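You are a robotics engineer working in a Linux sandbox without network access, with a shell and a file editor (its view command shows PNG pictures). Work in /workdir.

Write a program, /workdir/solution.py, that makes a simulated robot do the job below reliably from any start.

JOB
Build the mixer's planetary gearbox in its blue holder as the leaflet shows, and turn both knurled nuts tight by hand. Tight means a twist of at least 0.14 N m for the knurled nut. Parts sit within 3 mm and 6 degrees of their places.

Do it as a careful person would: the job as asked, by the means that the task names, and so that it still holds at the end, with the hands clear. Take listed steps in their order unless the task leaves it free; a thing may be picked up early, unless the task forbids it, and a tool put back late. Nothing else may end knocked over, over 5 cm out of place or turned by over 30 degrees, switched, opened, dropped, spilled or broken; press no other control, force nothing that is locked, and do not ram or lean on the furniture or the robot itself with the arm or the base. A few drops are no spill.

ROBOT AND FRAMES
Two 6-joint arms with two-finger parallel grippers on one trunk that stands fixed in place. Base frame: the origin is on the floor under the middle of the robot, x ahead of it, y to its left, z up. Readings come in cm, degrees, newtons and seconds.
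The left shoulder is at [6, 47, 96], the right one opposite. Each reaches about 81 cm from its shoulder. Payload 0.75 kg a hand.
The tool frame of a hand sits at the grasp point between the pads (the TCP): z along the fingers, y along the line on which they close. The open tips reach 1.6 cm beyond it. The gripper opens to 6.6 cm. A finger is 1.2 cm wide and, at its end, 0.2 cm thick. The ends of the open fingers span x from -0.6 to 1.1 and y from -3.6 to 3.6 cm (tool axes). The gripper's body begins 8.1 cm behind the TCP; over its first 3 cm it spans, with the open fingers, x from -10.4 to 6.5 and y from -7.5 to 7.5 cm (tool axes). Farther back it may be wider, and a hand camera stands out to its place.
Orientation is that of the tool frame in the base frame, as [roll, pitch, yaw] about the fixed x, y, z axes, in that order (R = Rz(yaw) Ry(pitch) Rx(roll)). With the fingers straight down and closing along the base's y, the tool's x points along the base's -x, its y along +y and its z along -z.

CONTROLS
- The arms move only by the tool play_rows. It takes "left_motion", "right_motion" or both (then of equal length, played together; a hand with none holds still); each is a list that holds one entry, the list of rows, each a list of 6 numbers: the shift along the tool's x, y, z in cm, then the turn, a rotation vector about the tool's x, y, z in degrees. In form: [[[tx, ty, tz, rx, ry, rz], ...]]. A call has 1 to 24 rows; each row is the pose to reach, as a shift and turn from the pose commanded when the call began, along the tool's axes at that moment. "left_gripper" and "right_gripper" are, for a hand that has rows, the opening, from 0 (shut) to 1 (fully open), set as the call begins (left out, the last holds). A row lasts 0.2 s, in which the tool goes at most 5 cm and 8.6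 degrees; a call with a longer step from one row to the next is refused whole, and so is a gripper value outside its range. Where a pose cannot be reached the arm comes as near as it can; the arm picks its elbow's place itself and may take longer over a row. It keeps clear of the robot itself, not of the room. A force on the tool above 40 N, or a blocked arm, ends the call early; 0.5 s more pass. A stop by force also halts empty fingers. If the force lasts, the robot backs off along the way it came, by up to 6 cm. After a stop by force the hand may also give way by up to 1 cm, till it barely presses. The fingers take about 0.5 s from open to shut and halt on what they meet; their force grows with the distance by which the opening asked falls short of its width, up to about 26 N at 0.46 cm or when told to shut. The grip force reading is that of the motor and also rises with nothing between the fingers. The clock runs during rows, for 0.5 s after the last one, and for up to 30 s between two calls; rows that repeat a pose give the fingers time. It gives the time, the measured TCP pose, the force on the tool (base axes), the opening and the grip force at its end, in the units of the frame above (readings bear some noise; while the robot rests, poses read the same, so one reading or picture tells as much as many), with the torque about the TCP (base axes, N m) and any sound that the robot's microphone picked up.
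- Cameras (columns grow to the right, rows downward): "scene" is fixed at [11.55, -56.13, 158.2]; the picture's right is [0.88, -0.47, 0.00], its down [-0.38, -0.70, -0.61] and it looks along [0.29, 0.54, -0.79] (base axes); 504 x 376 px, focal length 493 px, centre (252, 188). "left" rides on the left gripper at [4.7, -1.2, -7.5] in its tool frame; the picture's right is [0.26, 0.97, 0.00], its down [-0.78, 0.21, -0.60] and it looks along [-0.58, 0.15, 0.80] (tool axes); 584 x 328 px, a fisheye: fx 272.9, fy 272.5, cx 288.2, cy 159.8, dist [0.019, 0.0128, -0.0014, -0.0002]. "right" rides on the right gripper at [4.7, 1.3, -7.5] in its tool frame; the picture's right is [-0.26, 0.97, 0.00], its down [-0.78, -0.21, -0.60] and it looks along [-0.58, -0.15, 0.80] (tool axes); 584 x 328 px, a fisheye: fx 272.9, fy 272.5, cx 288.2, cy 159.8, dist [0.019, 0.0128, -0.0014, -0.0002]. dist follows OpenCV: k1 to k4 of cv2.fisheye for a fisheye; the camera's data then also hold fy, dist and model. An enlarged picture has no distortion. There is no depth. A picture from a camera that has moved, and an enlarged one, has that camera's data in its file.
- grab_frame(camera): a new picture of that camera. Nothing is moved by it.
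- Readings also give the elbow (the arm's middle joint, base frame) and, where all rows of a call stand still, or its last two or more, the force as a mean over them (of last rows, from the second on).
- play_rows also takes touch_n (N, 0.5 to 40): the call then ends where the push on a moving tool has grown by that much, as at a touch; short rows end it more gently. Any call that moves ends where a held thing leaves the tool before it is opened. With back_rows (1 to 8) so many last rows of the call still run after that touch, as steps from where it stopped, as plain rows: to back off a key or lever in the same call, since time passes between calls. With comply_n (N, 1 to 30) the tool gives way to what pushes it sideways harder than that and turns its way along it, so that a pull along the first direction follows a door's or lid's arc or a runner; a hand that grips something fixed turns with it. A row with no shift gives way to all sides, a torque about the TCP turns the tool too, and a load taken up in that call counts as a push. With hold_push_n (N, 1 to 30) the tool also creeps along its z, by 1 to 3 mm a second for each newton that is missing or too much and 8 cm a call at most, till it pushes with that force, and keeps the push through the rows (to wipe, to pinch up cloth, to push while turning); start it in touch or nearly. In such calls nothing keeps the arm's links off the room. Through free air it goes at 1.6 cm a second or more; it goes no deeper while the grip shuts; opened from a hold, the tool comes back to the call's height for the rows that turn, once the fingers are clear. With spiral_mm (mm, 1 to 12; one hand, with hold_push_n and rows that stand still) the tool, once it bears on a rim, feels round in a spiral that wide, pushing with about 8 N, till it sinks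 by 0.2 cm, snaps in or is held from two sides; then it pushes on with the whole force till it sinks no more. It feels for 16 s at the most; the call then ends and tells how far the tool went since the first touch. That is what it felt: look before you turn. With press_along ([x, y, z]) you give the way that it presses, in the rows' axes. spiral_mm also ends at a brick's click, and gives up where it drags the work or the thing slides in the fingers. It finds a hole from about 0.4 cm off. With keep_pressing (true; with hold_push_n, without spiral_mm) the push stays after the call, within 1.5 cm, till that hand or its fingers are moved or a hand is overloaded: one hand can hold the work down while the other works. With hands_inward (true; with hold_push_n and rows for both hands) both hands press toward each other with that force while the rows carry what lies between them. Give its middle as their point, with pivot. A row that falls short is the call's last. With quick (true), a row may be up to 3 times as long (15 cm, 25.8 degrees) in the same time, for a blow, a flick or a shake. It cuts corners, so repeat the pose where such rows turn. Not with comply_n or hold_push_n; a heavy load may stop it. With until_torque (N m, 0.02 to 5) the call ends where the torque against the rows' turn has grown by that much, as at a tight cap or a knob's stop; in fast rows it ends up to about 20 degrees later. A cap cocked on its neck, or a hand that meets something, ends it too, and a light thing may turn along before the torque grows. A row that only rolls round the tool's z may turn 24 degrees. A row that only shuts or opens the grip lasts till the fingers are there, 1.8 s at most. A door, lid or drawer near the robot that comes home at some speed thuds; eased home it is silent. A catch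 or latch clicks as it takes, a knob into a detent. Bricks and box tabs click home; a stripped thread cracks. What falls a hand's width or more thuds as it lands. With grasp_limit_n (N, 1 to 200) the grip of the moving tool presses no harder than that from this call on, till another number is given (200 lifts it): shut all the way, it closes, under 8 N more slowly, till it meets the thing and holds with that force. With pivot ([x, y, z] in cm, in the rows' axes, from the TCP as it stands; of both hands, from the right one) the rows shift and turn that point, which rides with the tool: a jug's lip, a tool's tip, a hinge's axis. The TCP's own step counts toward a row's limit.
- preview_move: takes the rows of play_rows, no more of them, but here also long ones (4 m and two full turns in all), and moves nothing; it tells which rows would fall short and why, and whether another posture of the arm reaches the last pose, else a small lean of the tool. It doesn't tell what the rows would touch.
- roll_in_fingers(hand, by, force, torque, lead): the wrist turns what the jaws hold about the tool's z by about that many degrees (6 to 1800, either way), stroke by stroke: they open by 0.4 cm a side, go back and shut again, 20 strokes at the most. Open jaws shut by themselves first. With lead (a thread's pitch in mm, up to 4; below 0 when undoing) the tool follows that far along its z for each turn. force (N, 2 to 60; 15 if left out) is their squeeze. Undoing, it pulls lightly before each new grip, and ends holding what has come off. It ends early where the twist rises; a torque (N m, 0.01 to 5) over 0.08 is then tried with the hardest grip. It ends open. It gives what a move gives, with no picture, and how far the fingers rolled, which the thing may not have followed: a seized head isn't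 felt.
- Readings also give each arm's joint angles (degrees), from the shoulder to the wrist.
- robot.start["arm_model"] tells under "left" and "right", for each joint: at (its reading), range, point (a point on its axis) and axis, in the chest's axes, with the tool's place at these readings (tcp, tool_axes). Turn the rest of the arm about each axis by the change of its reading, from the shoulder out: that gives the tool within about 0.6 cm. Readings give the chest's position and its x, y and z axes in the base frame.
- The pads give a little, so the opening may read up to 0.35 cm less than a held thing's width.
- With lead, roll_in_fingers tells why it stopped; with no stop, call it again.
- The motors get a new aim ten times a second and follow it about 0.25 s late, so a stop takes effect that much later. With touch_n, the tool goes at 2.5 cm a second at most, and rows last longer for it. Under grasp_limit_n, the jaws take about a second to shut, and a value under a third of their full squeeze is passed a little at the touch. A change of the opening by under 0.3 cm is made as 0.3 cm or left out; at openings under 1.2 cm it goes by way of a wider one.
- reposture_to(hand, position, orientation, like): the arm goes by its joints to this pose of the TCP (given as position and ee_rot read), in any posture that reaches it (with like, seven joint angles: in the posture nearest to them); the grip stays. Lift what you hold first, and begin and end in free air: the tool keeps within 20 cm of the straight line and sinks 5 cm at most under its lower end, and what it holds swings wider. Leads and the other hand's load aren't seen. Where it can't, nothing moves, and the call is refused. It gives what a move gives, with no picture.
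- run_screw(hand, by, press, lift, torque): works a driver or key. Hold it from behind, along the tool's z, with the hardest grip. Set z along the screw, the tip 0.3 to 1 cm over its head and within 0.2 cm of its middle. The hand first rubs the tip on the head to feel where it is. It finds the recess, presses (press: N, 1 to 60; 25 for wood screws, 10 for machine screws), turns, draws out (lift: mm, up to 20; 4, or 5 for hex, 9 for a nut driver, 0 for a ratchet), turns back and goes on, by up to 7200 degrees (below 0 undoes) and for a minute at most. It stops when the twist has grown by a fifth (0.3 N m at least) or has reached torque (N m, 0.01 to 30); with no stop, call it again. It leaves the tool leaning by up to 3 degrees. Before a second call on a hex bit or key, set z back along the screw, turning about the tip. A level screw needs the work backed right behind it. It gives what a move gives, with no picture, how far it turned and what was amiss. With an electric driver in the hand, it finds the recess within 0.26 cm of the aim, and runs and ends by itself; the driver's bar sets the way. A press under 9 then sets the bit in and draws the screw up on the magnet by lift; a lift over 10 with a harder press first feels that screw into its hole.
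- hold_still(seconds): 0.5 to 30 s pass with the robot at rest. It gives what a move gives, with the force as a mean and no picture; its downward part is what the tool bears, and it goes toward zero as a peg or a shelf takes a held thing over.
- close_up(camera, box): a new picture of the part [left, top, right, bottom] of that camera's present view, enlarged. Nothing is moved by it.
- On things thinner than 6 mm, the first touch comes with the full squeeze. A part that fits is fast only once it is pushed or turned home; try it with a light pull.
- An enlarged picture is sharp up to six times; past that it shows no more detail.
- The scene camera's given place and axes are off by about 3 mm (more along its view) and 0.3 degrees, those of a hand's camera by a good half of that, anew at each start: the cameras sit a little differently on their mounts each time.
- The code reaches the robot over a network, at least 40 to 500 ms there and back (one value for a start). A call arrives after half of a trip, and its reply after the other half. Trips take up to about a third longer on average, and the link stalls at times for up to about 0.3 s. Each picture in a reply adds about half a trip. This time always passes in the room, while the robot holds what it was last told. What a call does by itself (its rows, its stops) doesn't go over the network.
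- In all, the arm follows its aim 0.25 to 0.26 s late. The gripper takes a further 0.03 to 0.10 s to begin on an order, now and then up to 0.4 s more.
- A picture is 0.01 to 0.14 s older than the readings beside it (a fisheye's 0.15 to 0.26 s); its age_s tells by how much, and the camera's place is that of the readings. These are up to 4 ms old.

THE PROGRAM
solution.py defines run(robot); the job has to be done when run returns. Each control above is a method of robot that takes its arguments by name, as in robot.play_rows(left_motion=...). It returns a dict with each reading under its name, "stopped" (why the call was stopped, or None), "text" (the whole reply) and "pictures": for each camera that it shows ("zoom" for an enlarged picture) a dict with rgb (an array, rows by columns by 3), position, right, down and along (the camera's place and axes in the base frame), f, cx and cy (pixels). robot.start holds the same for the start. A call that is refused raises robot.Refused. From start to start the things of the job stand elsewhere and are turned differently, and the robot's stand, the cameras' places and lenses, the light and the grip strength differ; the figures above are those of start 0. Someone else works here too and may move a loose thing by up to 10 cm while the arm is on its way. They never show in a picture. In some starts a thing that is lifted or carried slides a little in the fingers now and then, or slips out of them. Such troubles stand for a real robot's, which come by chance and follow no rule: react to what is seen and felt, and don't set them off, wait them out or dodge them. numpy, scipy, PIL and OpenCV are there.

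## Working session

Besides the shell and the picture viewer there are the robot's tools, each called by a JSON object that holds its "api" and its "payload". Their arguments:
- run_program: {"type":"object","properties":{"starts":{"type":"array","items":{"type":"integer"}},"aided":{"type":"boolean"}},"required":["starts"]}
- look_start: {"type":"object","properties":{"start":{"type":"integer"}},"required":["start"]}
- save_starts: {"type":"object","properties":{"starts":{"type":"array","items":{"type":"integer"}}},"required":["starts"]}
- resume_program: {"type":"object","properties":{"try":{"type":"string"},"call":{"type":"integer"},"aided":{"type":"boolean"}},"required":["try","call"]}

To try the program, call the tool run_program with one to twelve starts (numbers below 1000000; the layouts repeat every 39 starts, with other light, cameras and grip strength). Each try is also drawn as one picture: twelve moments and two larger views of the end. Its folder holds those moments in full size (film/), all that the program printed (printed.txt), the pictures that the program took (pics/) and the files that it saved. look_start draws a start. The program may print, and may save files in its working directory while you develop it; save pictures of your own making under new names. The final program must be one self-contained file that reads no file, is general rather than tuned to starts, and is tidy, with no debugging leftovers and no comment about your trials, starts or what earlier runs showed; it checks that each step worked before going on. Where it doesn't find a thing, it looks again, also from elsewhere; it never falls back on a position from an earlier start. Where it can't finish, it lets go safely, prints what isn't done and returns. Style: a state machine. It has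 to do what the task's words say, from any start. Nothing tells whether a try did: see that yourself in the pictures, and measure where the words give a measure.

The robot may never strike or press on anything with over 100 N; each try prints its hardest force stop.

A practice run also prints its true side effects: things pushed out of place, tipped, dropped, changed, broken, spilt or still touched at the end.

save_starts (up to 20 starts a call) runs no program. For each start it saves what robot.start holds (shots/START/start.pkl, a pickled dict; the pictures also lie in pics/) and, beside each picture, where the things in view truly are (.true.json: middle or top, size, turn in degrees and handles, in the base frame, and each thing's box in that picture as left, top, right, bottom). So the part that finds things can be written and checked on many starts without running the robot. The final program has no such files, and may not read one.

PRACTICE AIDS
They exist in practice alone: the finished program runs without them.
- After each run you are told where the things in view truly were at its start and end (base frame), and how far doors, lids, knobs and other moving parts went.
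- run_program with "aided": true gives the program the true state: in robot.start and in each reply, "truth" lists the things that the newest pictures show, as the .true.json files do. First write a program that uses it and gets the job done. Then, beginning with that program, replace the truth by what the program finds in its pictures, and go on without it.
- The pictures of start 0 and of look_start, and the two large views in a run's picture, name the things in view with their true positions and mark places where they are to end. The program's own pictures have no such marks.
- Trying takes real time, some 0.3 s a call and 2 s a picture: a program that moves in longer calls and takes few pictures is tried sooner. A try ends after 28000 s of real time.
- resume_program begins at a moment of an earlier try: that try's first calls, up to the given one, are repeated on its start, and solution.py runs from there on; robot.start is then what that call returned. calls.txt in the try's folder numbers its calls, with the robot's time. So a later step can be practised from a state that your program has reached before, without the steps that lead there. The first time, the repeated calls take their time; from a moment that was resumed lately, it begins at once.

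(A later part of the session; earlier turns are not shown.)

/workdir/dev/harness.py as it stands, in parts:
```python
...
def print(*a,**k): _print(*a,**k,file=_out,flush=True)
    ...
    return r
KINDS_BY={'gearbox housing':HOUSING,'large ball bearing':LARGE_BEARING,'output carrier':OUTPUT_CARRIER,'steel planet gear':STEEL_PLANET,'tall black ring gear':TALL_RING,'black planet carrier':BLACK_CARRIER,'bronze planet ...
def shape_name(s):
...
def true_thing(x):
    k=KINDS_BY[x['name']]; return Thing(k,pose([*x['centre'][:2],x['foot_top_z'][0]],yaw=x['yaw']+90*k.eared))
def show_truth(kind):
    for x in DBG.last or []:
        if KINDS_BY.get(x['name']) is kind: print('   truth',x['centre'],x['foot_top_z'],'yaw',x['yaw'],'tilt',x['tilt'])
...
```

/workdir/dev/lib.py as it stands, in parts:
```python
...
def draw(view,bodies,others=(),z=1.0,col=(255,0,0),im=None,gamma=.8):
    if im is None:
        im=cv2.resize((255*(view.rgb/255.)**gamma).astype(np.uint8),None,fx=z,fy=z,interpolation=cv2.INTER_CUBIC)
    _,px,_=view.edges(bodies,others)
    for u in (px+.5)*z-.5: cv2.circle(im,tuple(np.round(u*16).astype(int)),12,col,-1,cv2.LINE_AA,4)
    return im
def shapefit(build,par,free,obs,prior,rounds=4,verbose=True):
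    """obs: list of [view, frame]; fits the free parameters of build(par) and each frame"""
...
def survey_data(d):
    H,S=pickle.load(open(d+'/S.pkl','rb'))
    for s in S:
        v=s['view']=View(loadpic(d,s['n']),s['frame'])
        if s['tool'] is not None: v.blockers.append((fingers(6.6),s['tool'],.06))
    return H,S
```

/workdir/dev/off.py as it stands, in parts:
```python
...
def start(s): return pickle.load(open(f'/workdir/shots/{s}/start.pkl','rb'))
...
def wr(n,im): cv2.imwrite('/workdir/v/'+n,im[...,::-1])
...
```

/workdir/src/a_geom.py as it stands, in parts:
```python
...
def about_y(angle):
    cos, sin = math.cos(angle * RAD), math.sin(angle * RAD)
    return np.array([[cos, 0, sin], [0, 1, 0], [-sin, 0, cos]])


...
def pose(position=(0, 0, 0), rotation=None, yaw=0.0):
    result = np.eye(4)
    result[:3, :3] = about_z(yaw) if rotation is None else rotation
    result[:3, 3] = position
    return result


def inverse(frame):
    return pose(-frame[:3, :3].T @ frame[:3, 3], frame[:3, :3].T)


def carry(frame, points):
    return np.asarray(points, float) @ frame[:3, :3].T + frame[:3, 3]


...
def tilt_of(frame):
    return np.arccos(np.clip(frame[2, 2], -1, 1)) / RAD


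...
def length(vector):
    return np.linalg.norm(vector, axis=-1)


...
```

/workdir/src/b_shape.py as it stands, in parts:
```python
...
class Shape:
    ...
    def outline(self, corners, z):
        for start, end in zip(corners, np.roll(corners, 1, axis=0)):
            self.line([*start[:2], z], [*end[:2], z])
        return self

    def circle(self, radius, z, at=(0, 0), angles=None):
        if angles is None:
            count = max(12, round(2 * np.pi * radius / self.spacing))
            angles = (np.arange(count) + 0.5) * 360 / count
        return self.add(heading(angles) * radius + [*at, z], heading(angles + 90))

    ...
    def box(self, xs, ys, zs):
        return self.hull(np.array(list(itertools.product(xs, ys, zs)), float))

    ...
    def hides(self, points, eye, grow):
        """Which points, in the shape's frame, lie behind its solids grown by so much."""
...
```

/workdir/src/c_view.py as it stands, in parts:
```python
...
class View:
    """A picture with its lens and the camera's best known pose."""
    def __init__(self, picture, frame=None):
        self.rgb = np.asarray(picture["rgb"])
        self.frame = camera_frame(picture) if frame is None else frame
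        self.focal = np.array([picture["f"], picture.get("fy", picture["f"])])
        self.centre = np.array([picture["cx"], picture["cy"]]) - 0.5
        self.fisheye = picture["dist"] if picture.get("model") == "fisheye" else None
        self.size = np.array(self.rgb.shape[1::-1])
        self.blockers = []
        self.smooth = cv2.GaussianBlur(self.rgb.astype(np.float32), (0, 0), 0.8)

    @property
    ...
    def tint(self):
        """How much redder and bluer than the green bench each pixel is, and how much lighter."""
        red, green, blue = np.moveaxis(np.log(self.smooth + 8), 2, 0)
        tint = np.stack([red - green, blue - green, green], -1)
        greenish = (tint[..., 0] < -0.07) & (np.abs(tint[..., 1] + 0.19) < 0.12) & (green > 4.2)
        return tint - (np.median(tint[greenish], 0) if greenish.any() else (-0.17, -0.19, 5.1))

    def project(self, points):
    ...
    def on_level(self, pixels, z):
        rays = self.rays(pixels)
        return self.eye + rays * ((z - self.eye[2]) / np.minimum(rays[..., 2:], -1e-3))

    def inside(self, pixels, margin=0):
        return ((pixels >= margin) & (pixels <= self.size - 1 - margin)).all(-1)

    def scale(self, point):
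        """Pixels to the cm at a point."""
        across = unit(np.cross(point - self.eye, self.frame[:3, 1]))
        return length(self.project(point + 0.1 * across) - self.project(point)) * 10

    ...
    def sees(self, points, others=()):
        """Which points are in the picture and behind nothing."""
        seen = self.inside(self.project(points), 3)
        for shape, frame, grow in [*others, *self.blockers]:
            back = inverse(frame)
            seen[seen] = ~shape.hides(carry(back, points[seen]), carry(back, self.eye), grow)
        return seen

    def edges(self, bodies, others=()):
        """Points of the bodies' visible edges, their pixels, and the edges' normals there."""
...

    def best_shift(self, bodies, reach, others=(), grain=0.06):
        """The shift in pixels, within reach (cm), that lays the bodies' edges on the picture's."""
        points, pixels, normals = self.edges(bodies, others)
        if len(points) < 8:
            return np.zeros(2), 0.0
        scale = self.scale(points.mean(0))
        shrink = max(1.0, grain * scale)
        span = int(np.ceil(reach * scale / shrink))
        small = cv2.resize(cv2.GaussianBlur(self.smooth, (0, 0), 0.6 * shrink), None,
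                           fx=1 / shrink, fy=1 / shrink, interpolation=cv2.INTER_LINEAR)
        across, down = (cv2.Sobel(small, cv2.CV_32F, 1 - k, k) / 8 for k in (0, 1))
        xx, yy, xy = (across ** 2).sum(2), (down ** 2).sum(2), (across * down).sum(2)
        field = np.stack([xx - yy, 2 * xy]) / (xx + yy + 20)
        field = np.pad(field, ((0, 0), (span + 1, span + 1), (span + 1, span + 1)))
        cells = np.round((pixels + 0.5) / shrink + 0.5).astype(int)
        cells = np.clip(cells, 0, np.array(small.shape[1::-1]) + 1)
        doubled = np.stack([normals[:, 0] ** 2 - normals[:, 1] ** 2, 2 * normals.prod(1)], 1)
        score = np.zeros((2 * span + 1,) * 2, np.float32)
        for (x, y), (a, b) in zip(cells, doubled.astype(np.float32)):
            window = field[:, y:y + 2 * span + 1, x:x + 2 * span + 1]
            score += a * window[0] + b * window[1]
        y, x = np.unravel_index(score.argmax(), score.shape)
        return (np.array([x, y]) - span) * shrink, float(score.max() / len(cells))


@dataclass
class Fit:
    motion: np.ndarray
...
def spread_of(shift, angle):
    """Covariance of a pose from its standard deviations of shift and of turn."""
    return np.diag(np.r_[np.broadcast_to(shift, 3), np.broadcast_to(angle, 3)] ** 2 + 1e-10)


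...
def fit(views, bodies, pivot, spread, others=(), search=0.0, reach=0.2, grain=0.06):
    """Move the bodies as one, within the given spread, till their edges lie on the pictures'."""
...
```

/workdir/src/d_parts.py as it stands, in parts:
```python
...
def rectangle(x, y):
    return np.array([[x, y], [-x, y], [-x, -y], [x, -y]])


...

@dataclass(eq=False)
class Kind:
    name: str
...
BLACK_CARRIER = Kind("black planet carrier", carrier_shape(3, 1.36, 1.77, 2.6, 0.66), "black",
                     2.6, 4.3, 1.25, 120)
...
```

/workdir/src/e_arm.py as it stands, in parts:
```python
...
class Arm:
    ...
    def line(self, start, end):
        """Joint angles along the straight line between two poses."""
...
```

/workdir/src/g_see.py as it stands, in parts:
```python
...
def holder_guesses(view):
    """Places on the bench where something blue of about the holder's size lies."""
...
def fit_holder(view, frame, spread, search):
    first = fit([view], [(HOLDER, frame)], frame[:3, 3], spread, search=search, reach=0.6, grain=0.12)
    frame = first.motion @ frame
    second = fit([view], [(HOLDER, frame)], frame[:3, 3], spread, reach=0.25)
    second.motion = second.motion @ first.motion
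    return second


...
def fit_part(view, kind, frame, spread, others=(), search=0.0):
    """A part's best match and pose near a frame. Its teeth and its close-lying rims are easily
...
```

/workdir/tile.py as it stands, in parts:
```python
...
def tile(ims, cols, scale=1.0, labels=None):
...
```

View /workdir/v/a.png

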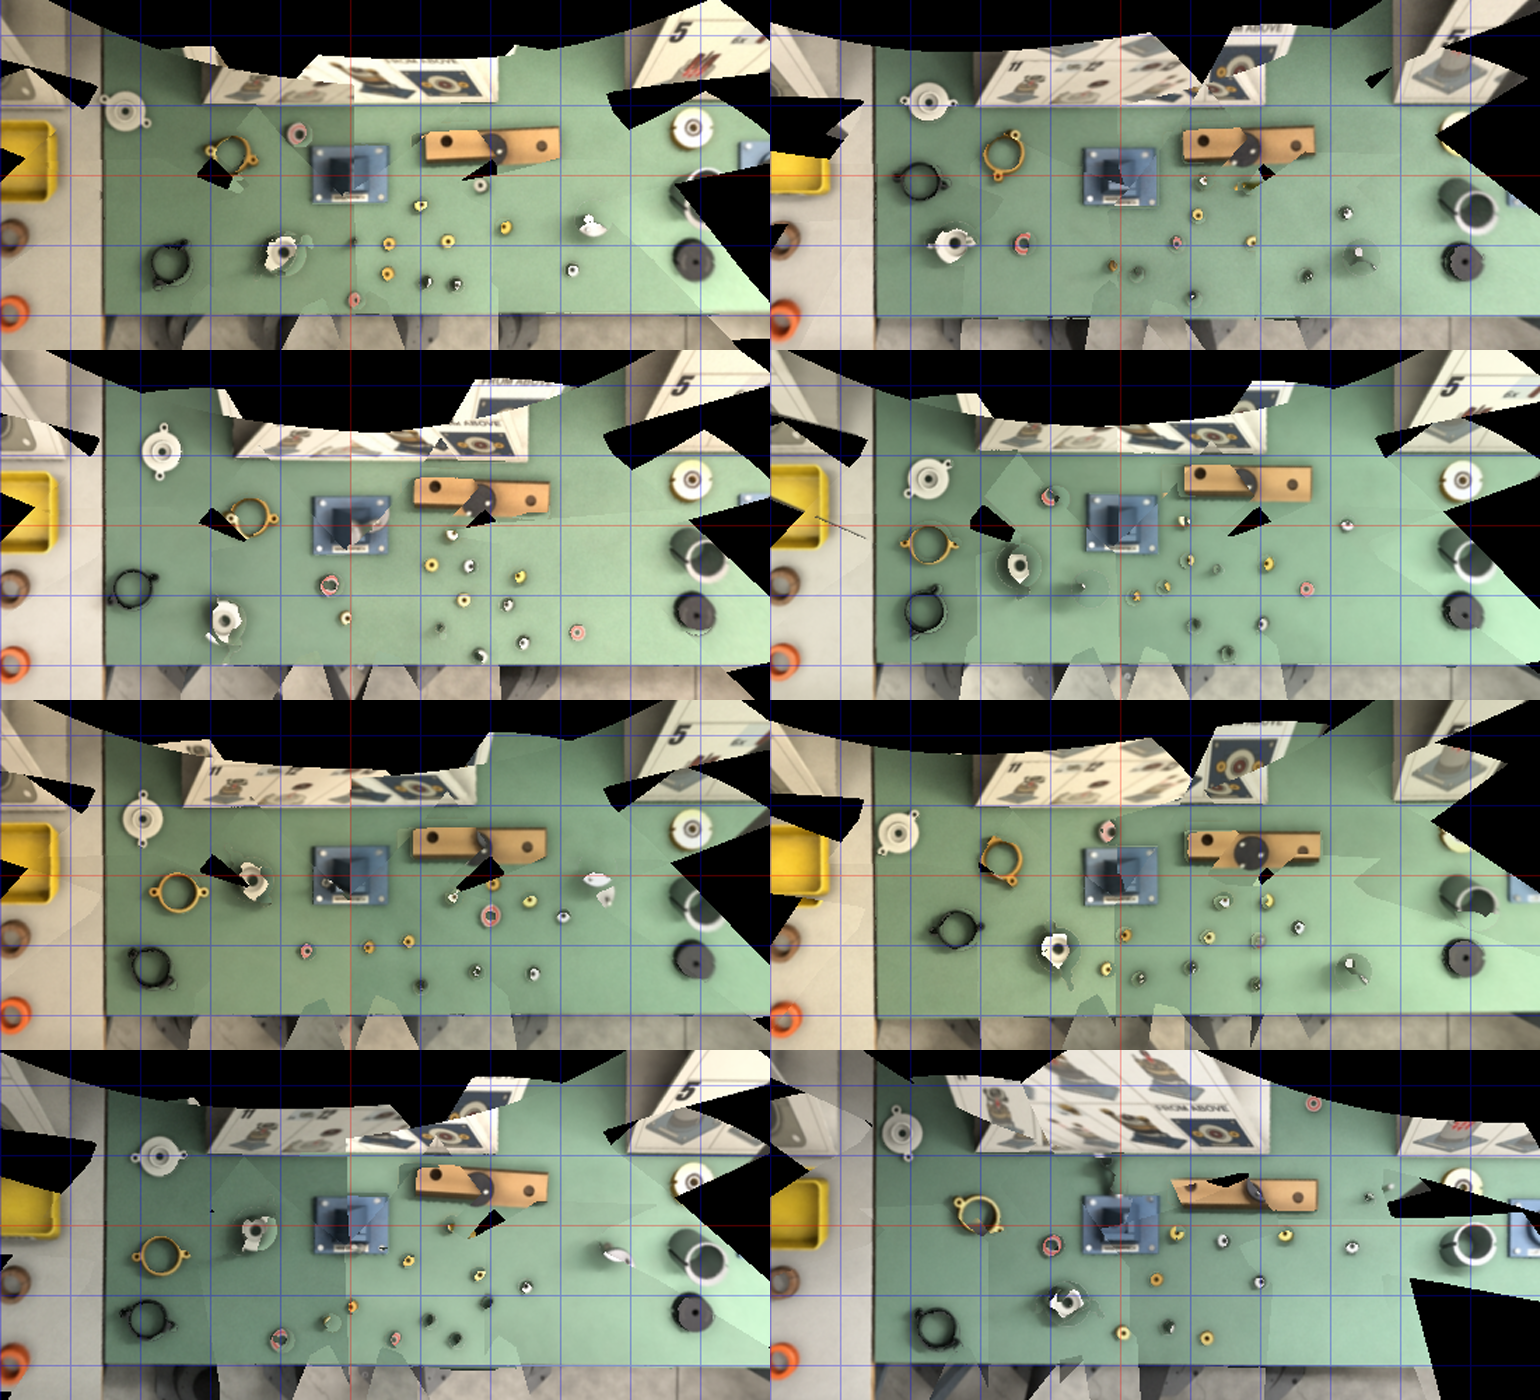

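```bash
cd /workdir; cat >> dev/lib.py <<'P'
_h=open('/workdir/dev/harness.py').read(); exec(_h[_h.index('KINDS_BY='):_h.index('def show_truth')])
def zooms(runs):
    out=[]
    for d in runs:
        H,S=survey_data(d); 
        allt={(x['name'],tuple(x['centre'])):x for s in S for x in s['truth'] if x['name'] in KINDS_BY}
        for s in S:
            if s['tag']!='zoom': continue
            v=s['view']; x=min(allt.values(),key=lambda x:length(v.project(np.array(x['centre']))-v.size/2))
            out.append((d,H,v,x,list(allt.values())))
    return out
P
python3 - <<'P'
exec(open('/workdir/dev/lib.py').read())
Z=zooms(sorted(glob.glob('runs/025*'))); print(len(Z)); ims=[]
rng=np.random.default_rng(0)
for n in ('steel planet gear','bronze planet gear','knurled nut','motor pinion','small ball bearing'):
    zs=[z for z in Z if z[3]['name']==n]; print(n,len(zs))
    for k in rng.permutation(len(zs))[:10].tolist()+[0]*max(0,10-len(zs)):
        v=zs[k][2]; c=v.project(np.array(zs[k][3]['centre']))
        ims.append(cv2.getRectSubPix(v.rgb,(160,160),tuple(c.tolist())))
wr('a.png',tile(ims,10))
P
```

```text
169
steel planet gear 47
bronze planet gear 34
knurled nut 0Traceback (most recent call last):
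  File "<stdin>", line 7, in <module>
IndexError: list index out of range
```

View /workdir/v/a.png

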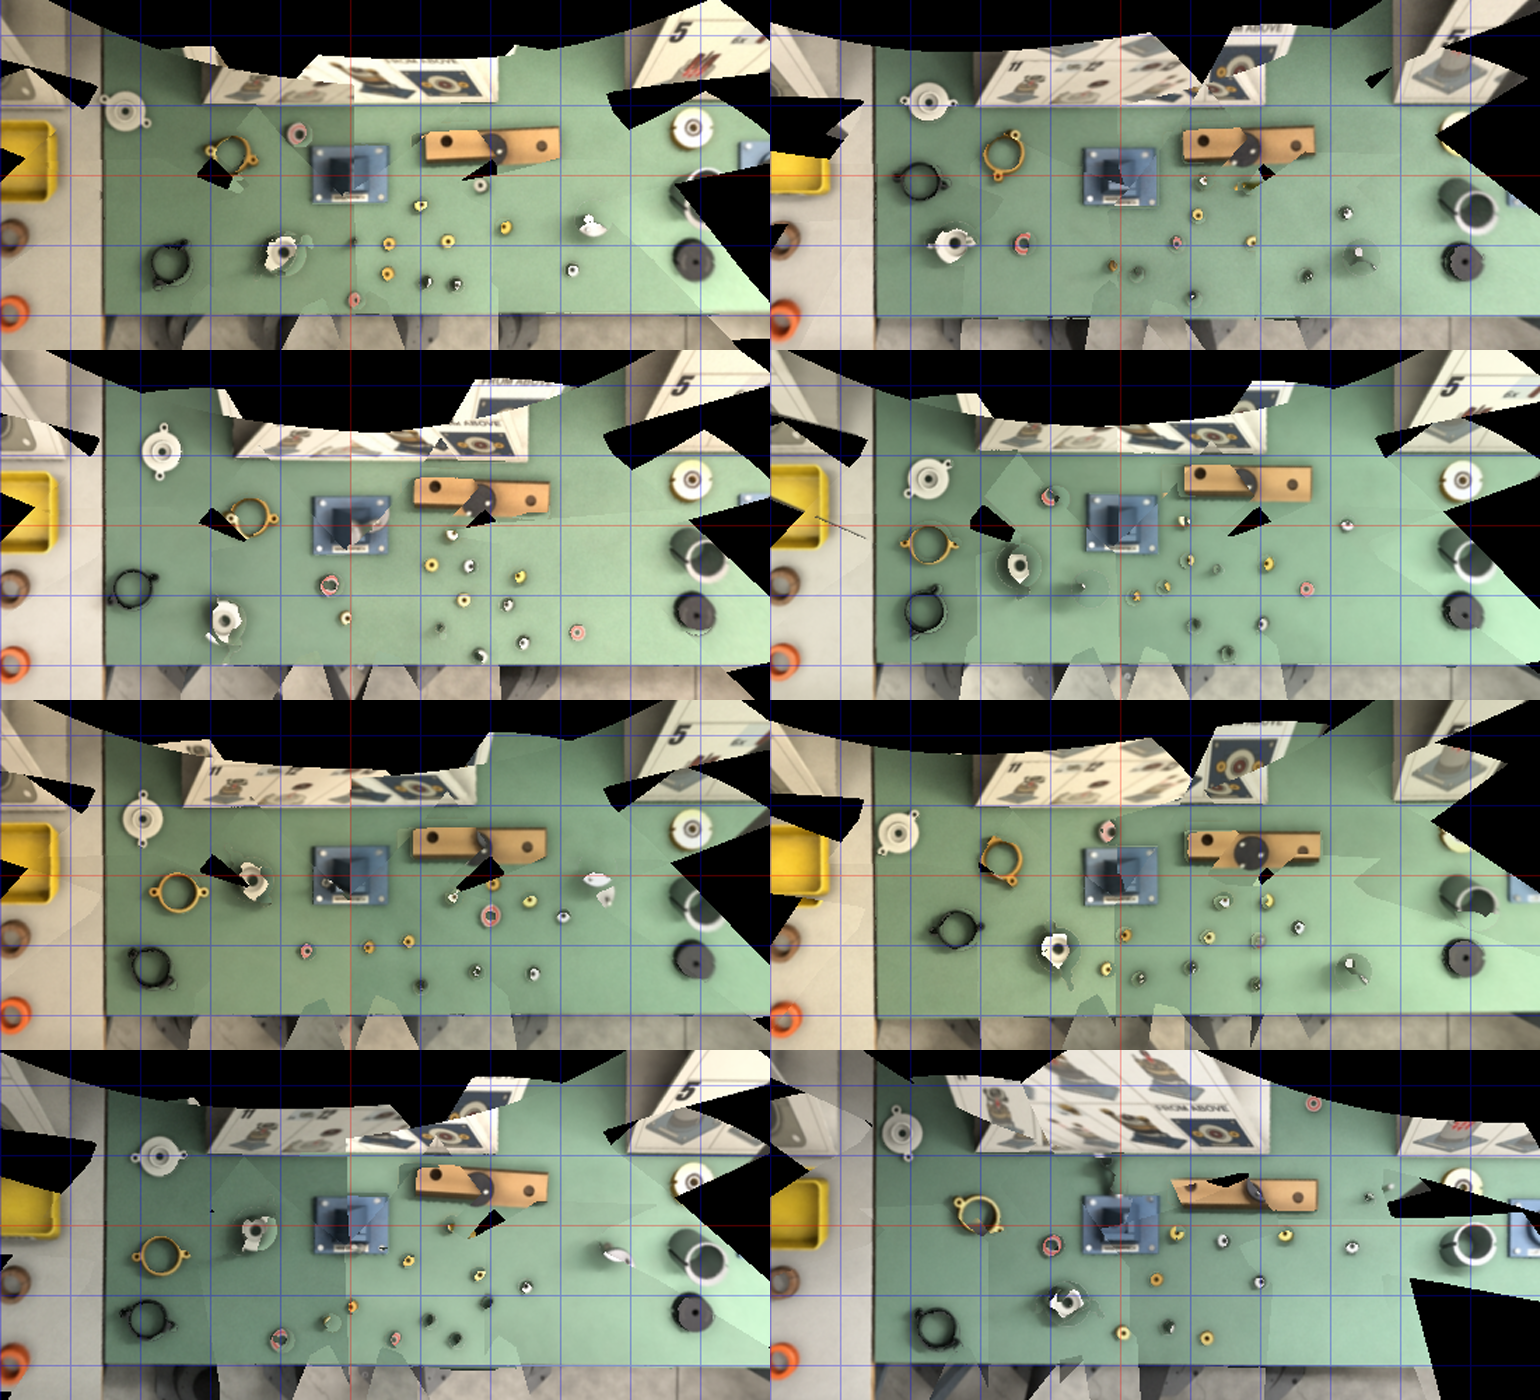

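```bash
cd /workdir; python3 - <<'P'
exec(open('/workdir/dev/lib.py').read())
Z=zooms(['runs/025_start8','runs/025_start19','runs/025_start5','runs/025_start14','runs/025_start3']); ims=[]
print(Z[0][2].rgb.shape,Z[0][2].scale(np.array(Z[0][3]['centre'])))
for d,H,v,x,_ in Z:
    if x['name']=='motor pinion' or (x['name']=='output carrier' and d[-1] in '95') or (x['name']=='black planet carrier' and d[-1] in '3'):
        print(d,x['name'],(np.array(x['centre'])-H[:3,3]).round(1),x['tilt'],x['foot_top_z'],x['size'])
        ims.append(cv2.resize(v.rgb,(290,290),interpolation=cv2.INTER_AREA))
wr('a.png',tile(ims,6))
# leaflet lean from a side view
for s in (3,9,7,8):
    v=View(start(s)['pictures']['scene']); G=holder_guesses(v)[0]; H=fit_holder(v,G,spread_of([3,3,.01],[.01,.01,1]),5).motion@G
    best=[]
    for lean in range(10,50,3):
        sh=Shape(.5).outline(np.array([[0,21],[0,-21],[29.7,-21],[29.7,21]]),0)
        T=pose(H[:3,3]+(10.2,0,0),about_y(-(90-lean)))
        f=fit([v],[(sh,T)],T[:3,3],spread_of([1,3,.1],[.01,2,.5]),search=4,reach=1,grain=.2)
        F=f.motion@T; best.append((round(f.match,2),round(90-tilt_of(F),1),(F[:3,3]-H[:3,3]).round(1)))
    print(s,max(best,key=lambda b:b[0]))
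P
```

```text
(584, 584, 3) 50.96144601432443
runs/025_start8 motor pinion [-1.4  3.4  2.5] 0 [74.6, 78.4] [1.1, 1.1, 3.8]
runs/025_start19 motor pinion [  4.5 -35.    1.9] 0 [74.0, 77.8] [1.1, 1.1, 3.8]
runs/025_start5 motor pinion [-14.6 -12.9   1.9] 0 [74.0, 77.8] [1.1, 1.1, 3.8]
runs/025_start14 motor pinion [ -9.6 -20.9   2.6] 0 [74.7, 78.5] [1.1, 1.1, 3.8]
runs/025_start14 motor pinion [ -9.6 -20.9   2.6] 0 [74.7, 78.5] [1.1, 1.1, 3.8]
runs/025_start14 motor pinion [ -9.6 -20.9   2.6] 0 [74.7, 78.5] [1.1, 1.1, 3.8]
runs/025_start3 motor pinion [-12.6   0.5   2.8] 0 [74.9, 78.7] [1.1, 1.1, 3.8]
runs/025_start3 motor pinion [-12.6   0.5   2.8] 0 [74.9, 78.7] [1.1, 1.1, 3.8]
runs/025_start3 black planet carrier [  4.7 -19.9   3.3] 0 [76.0, 78.6] [4.3, 4.3, 2.6]
runs/025_start3 motor pinion [-12.6   0.5   2.8] 0 [74.9, 78.7] [1.1, 1.1, 3.8]
runs/025_start3 motor pinion [-12.6   0.5   2.8] 0 [74.9, 78.7] [1.1, 1.1, 3.8]
3 (0.78, np.float64(28.7), array([11.8,  2. ,  0.6]))
9 (0.89, np.float64(29.1), array([ 9.5, -1.3,  0.6]))
7 (0.81, np.float64(29.4), array([11.5, -1.5,  0.4]))
8 (0.76, np.float64(30.6), array([11.2,  3.8,  0.3]))
```

View /workdir/v/a.png

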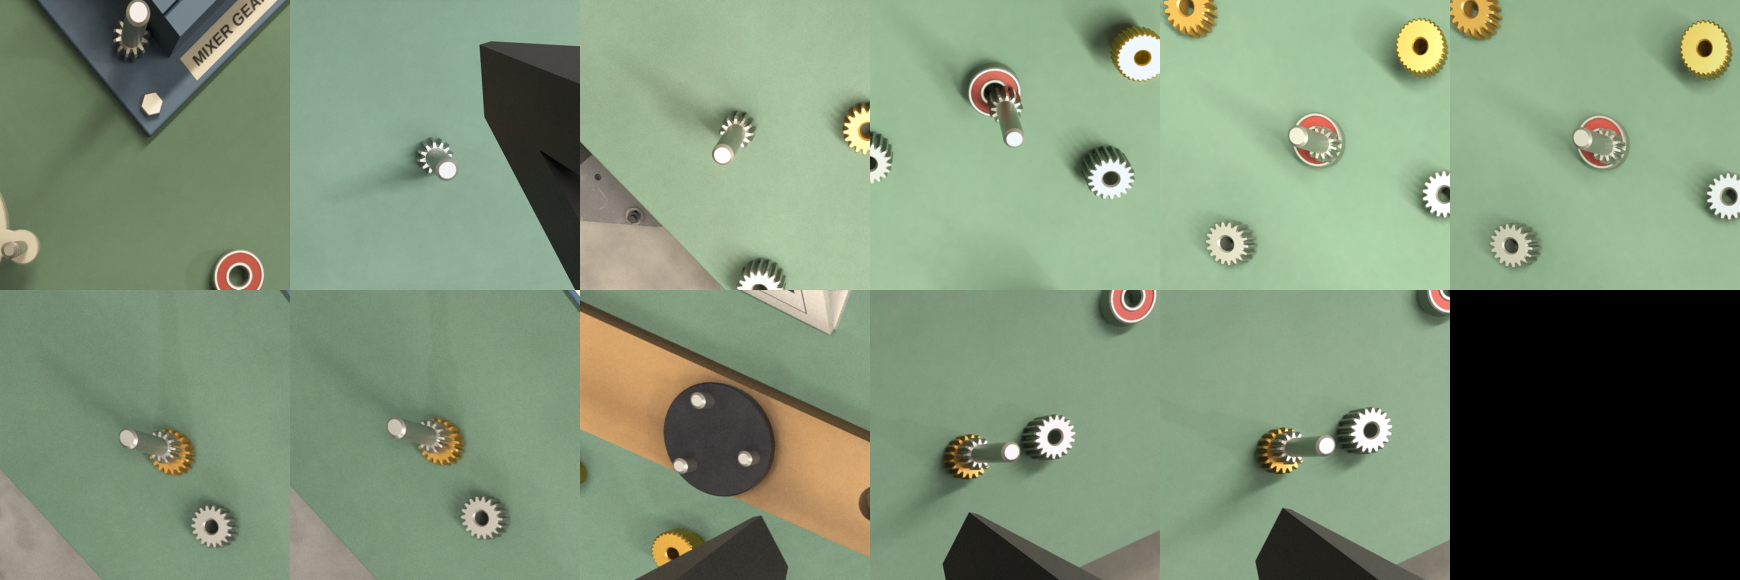

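```bash
cd /workdir; python3 - <<'P'
exec(open('/workdir/dev/lib.py').read())
def build(p):
    sh=Shape(.2).box((-p['w'],p['w']),(-p['l'],p['l']),(0,p['h'])).outline(rectangle(p['w'],p['l']),p['h']).outline(rectangle(p['w'],p['l']),0)
    for y in (-p['d'],p['d']): sh.circle(p['r'],p['h'],(0,y),np.arange(24)*15.)
    for c in rectangle(p['w'],p['l']): sh.line((*c,0),(*c,p['h']))
    return sh
par=dict(w=2.3,l=9.4,h=3,d=6.3,r=.9); obs=[]
for d in sorted(glob.glob('runs/025*')):
    H,S=survey_data(d); x=[x for s in S for x in s['truth'] if x['name']=='black planet carrier'][0]
    for s in S:
        v=s['view']; T=pose([*x['centre'][:2],74],yaw=x['yaw']+90); v.blockers.append((BLACK_CARRIER.shape,true_thing(x).frame,.3))
        if len(v.edges([(build(par),T)])[0])>(250 if s['tag']!='zoom' else 120) and s['tag']!='scene':
            f=fit([v],[(build(par),T)],T[:3,3],spread_of([1,1,.2],[.3,.3,2]),search=1.5,reach=.5); 
            if f.match>.3: obs.append([v,f.motion@T])
print(len(obs))
par=shapefit(build,par,list(par),obs,spread_of([1,1,.1],[.3,.3,2]),rounds=9)
wr('a.png',tile([draw(v,[(build(par),T)]) for v,T in obs[:3]],3))
P
```

```text
24
w=2.276 l=9.599 h=2.726 d=6.512 r=0.952 match 0.77
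```

```bash
cd /workdir; python3 - <<'P'
def sub(f,a,b):
    s=open(f).read(); assert s.count(a)==1,(f,a,s.count(a)); open(f,'w').write(s.replace(a,b))
s=open('src/c_view.py').read()
a=s.index('    def best_shift'); b=s.index('@dataclass\nclass Fit')
s=s[:a]+'''    def grain_of(self, shrink):
        """The direction of the edges, as a doubled angle, in the picture made smaller."""
        if shrink not in self.grains:
            small = cv2.resize(cv2.GaussianBlur(self.smooth, (0, 0), 0.6 * shrink), None,
                               fx=1 / shrink, fy=1 / shrink, interpolation=cv2.INTER_LINEAR)
            across, down = (cv2.Sobel(small, cv2.CV_32F, 1 - k, k) / 8 for k in (0, 1))
            xx, yy, xy = (across ** 2).sum(2), (down ** 2).sum(2), (across * down).sum(2)
            self.grains[shrink] = np.stack([xx - yy, 2 * xy]) / (xx + yy + 20)
        return self.grains[shrink]

    def best_shift(self, bodies, reach, others=(), grain=0.06):
        """The shift in pixels, within reach (cm), that lays the bodies' edges on the picture's."""
        points, pixels, normals = self.edges(bodies, others)
        if len(points) < 8:
            return np.zeros(2), 0.0
        scale = self.scale(points.mean(0))
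        shrink = max(1.0, round(2 * grain * scale) / 2)
        span = int(np.ceil(reach * scale / shrink))
        grain = self.grain_of(shrink)
        cells = np.round((pixels + 0.5) / shrink + 0.5).astype(int)
        cells = np.clip(cells, 0, np.array(grain.shape[:0:-1]) + 1)
        grain = np.pad(grain, ((0, 0), (span + 1, span + 1), (span + 1, span + 1)))
        doubled = np.stack([normals[:, 0] ** 2 - normals[:, 1] ** 2, 2 * normals.prod(1)], 1)
        score = np.zeros((2 * span + 1,) * 2, np.float32)
        for (x, y), (a, b) in zip(cells, doubled.astype(np.float32)):
            window = grain[:, y:y + 2 * span + 1, x:x + 2 * span + 1]
            score += a * window[0] + b * window[1]
        y, x = np.unravel_index(score.argmax(), score.shape)
        return (np.array([x, y]) - span) * shrink, float(score.max() / len(cells))


'''+s[b:]
s=s.replace("        self.blockers = []\n","        self.blockers = []\n        self.grains = {}\n")
open('src/c_view.py','w').write(s)
sub('src/d_parts.py','''@dataclass(eq=False)
class Kind''','''def block_shape():
    corners = rectangle(2.28, 9.6)
    shape = Shape(0.25).box((-2.28, 2.28), (-9.6, 9.6), (0, 2.72)).outline(corners, 0).outline(corners, 2.72)
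    return shape.circle(0.95, 2.72, (0, -6.5)).circle(0.95, 2.72, (0, 6.5))


@dataclass(eq=False)
class Kind''')
P
cat > /tmp/col.py <<'P'
exec(open('/workdir/dev/lib.py').read())
Z=zooms(sorted(glob.glob('runs/025*'))); R={}
for d,H,v,x0,allt in Z:
    g=np.stack(np.meshgrid(np.arange(0,584,3),np.arange(0,584,3)),-1).reshape(-1,2)
    for x in allt:
        t=true_thing(x)
        if x['tilt']>5 or not v.inside(v.project(t.middle),t.kind.size*20): continue
        m,f=fit_part(v,t.kind,t.frame,spread_of([1,1,.1],[.3,.3,3 if t.kind.period else .01]),search=1.2)
        if v.sees(carry(f,t.kind.shape.skin)).mean()<.9: continue
        P=v.on_level(g,f[2,3]-.01); b=inverse(f); h=t.kind.shape.hides(carry(b,P),carry(b,v.eye),0)
        T=v.tint[g[h,1],g[h,0]]; r,bl,l=T.T
        R.setdefault(x['name'],[]).append([m,*(f[:3,3]-t.frame[:3,3])[:2],((bl<-.12)&(r>.2)).mean(),((r>.5)&(bl>0.05)).mean(),(l<-.7).mean(),(l>-.2).mean(),*np.median(T,0)])
np.set_printoptions(precision=2,suppress=True,linewidth=200)
print('match dx dy yellow red dark light  r b l')
for n,a in R.items():
    a=np.array(a); print(n,len(a)); print(np.percentile(a,[0,10,50,100],axis=0))
P
python3 /tmp/col.py
```

```text
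match dx dy yellow red dark light  r b l
motor pinion 20
[[ 0.59 -0.33 -0.45  0.    0.    0.    0.31  0.07 -0.03 -0.44]
 [ 0.62 -0.18  0.14  0.    0.    0.    0.33  0.11 -0.03 -0.42]
 [ 0.73  0.12  0.43  0.    0.    0.01  0.46  0.15  0.01 -0.22]
 [ 0.81  0.51  0.78  0.08  0.    0.2   0.68  0.2   0.08 -0.06]]
bronze planet gear 67
[[ 0.32 -0.29 -0.25  0.27  0.    0.    0.18  0.14 -0.52 -0.64]
 [ 0.76 -0.06  0.04  0.4   0.    0.02  0.58  0.18 -0.51 -0.07]
 [ 0.82  0.19  0.34  0.97  0.    0.05  0.69  0.3  -0.41  0.17]
 [ 0.96  0.52  1.11  1.    0.    0.46  0.88  0.45 -0.02  0.35]]
steel planet gear 76
[[ 0.71 -0.46 -0.44  0.    0.    0.02  0.52  0.13  0.07 -0.12]
 [ 0.74 -0.17 -0.12  0.    0.    0.05  0.57  0.14  0.08  0.02]
 [ 0.79  0.18  0.33  0.    0.    0.12  0.64  0.18  0.12  0.19]
 [ 0.96  0.72  0.8   0.01  0.    0.31  0.9   0.21  0.21  0.39]]
small ball bearing 14
[[ 0.55 -0.16 -0.5   0.    0.02  0.    0.24  0.18  0.04 -0.51]
 [ 0.56 -0.14  0.    0.    0.02  0.    0.27  0.19  0.04 -0.49]
 [ 0.8   0.08  0.4   0.    0.26  0.05  0.38  0.28  0.06 -0.39]
 [ 0.86  0.41  0.86  0.    0.5   0.34  0.52  0.62  0.07 -0.2 ]]
output carrier 8
[[ 0.75 -0.13 -0.12  0.    0.    0.    0.77  0.15  0.14  0.03]
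 [ 0.78 -0.09 -0.04  0.    0.    0.    0.83  0.17  0.15  0.09]
 [ 0.83  0.24  0.33  0.    0.    0.01  0.91  0.2   0.16  0.21]
 [ 0.88  0.54  0.73  0.    0.    0.06  0.93  0.2   0.22  0.59]]
gearbox housing 7
[[ 0.7  -0.18 -0.18  0.    0.    0.    0.75  0.18  0.09  0.39]
 [ 0.72 -0.09 -0.15  0.    0.    0.    0.77  0.18  0.1   0.4 ]
 [ 0.78  0.08 -0.02  0.    0.    0.01  0.93  0.2   0.11  0.46]
 [ 0.82  0.27  0.38  0.    0.    0.03  0.98  0.22  0.13  0.64]]
tall black ring gear 9
[[ 0.71 -0.16 -0.14  0.    0.    0.63  0.    0.09  0.08 -1.1 ]
 [ 0.73 -0.14 -0.03  0.    0.    0.76  0.    0.12  0.1  -0.97]
 [ 0.74  0.08  0.32  0.    0.    0.84  0.    0.17  0.13 -0.89]
 [ 0.82  0.26  0.49  0.    0.    0.94  0.02  0.2   0.16 -0.81]]
gearbox end cover 8
[[ 0.75 -0.15 -0.25  0.    0.    0.    0.97  0.21  0.09  0.43]
 [ 0.77 -0.13 -0.19  0.    0.    0.    0.98  0.21  0.09  0.47]
 [ 0.8   0.09  0.25  0.    0.    0.    0.98  0.22  0.1   0.51]
 [ 0.84  0.28  0.72  0.    0.    0.    1.    0.22  0.11  0.61]]
black planet carrier 6
[[ 0.7  -0.1  -0.17  0.    0.    0.88  0.05  0.2   0.16 -0.88]
 [ 0.71 -0.01 -0.11  0.    0.    0.89  0.05  0.2   0.17 -0.88]
 [ 0.76  0.22  0.35  0.01  0.    0.9   0.05  0.21  0.17 -0.85]
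 [ 0.81  0.48  0.72  0.01  0.    0.91  0.05  0.22  0.18 -0.79]]
large ball bearing 10
[[ 0.73 -0.16 -0.2   0.    0.14  0.    0.35  0.19  0.05 -0.46]
 [ 0.75 -0.03 -0.09  0.    0.15  0.    0.37  0.19  0.05 -0.42]
 [ 0.8   0.19  0.24  0.    0.37  0.01  0.38  0.33  0.06 -0.32]
 [ 0.87  0.35  0.57  0.    0.54  0.18  0.42  0.76  0.09 -0.29]]
short bronze ring gear 6
[[ 0.7   0.04 -0.16  0.9   0.    0.2   0.41  0.4  -0.5  -0.42]
 [ 0.72  0.08 -0.12  0.9   0.    0.2   0.42  0.4  -0.49 -0.4 ]
 [ 0.75  0.17  0.04  0.92  0.    0.26  0.52  0.42 -0.46 -0.15]
 [ 0.78  0.27  0.56  0.94  0.    0.37  0.58  0.44 -0.44 -0.01]]
```

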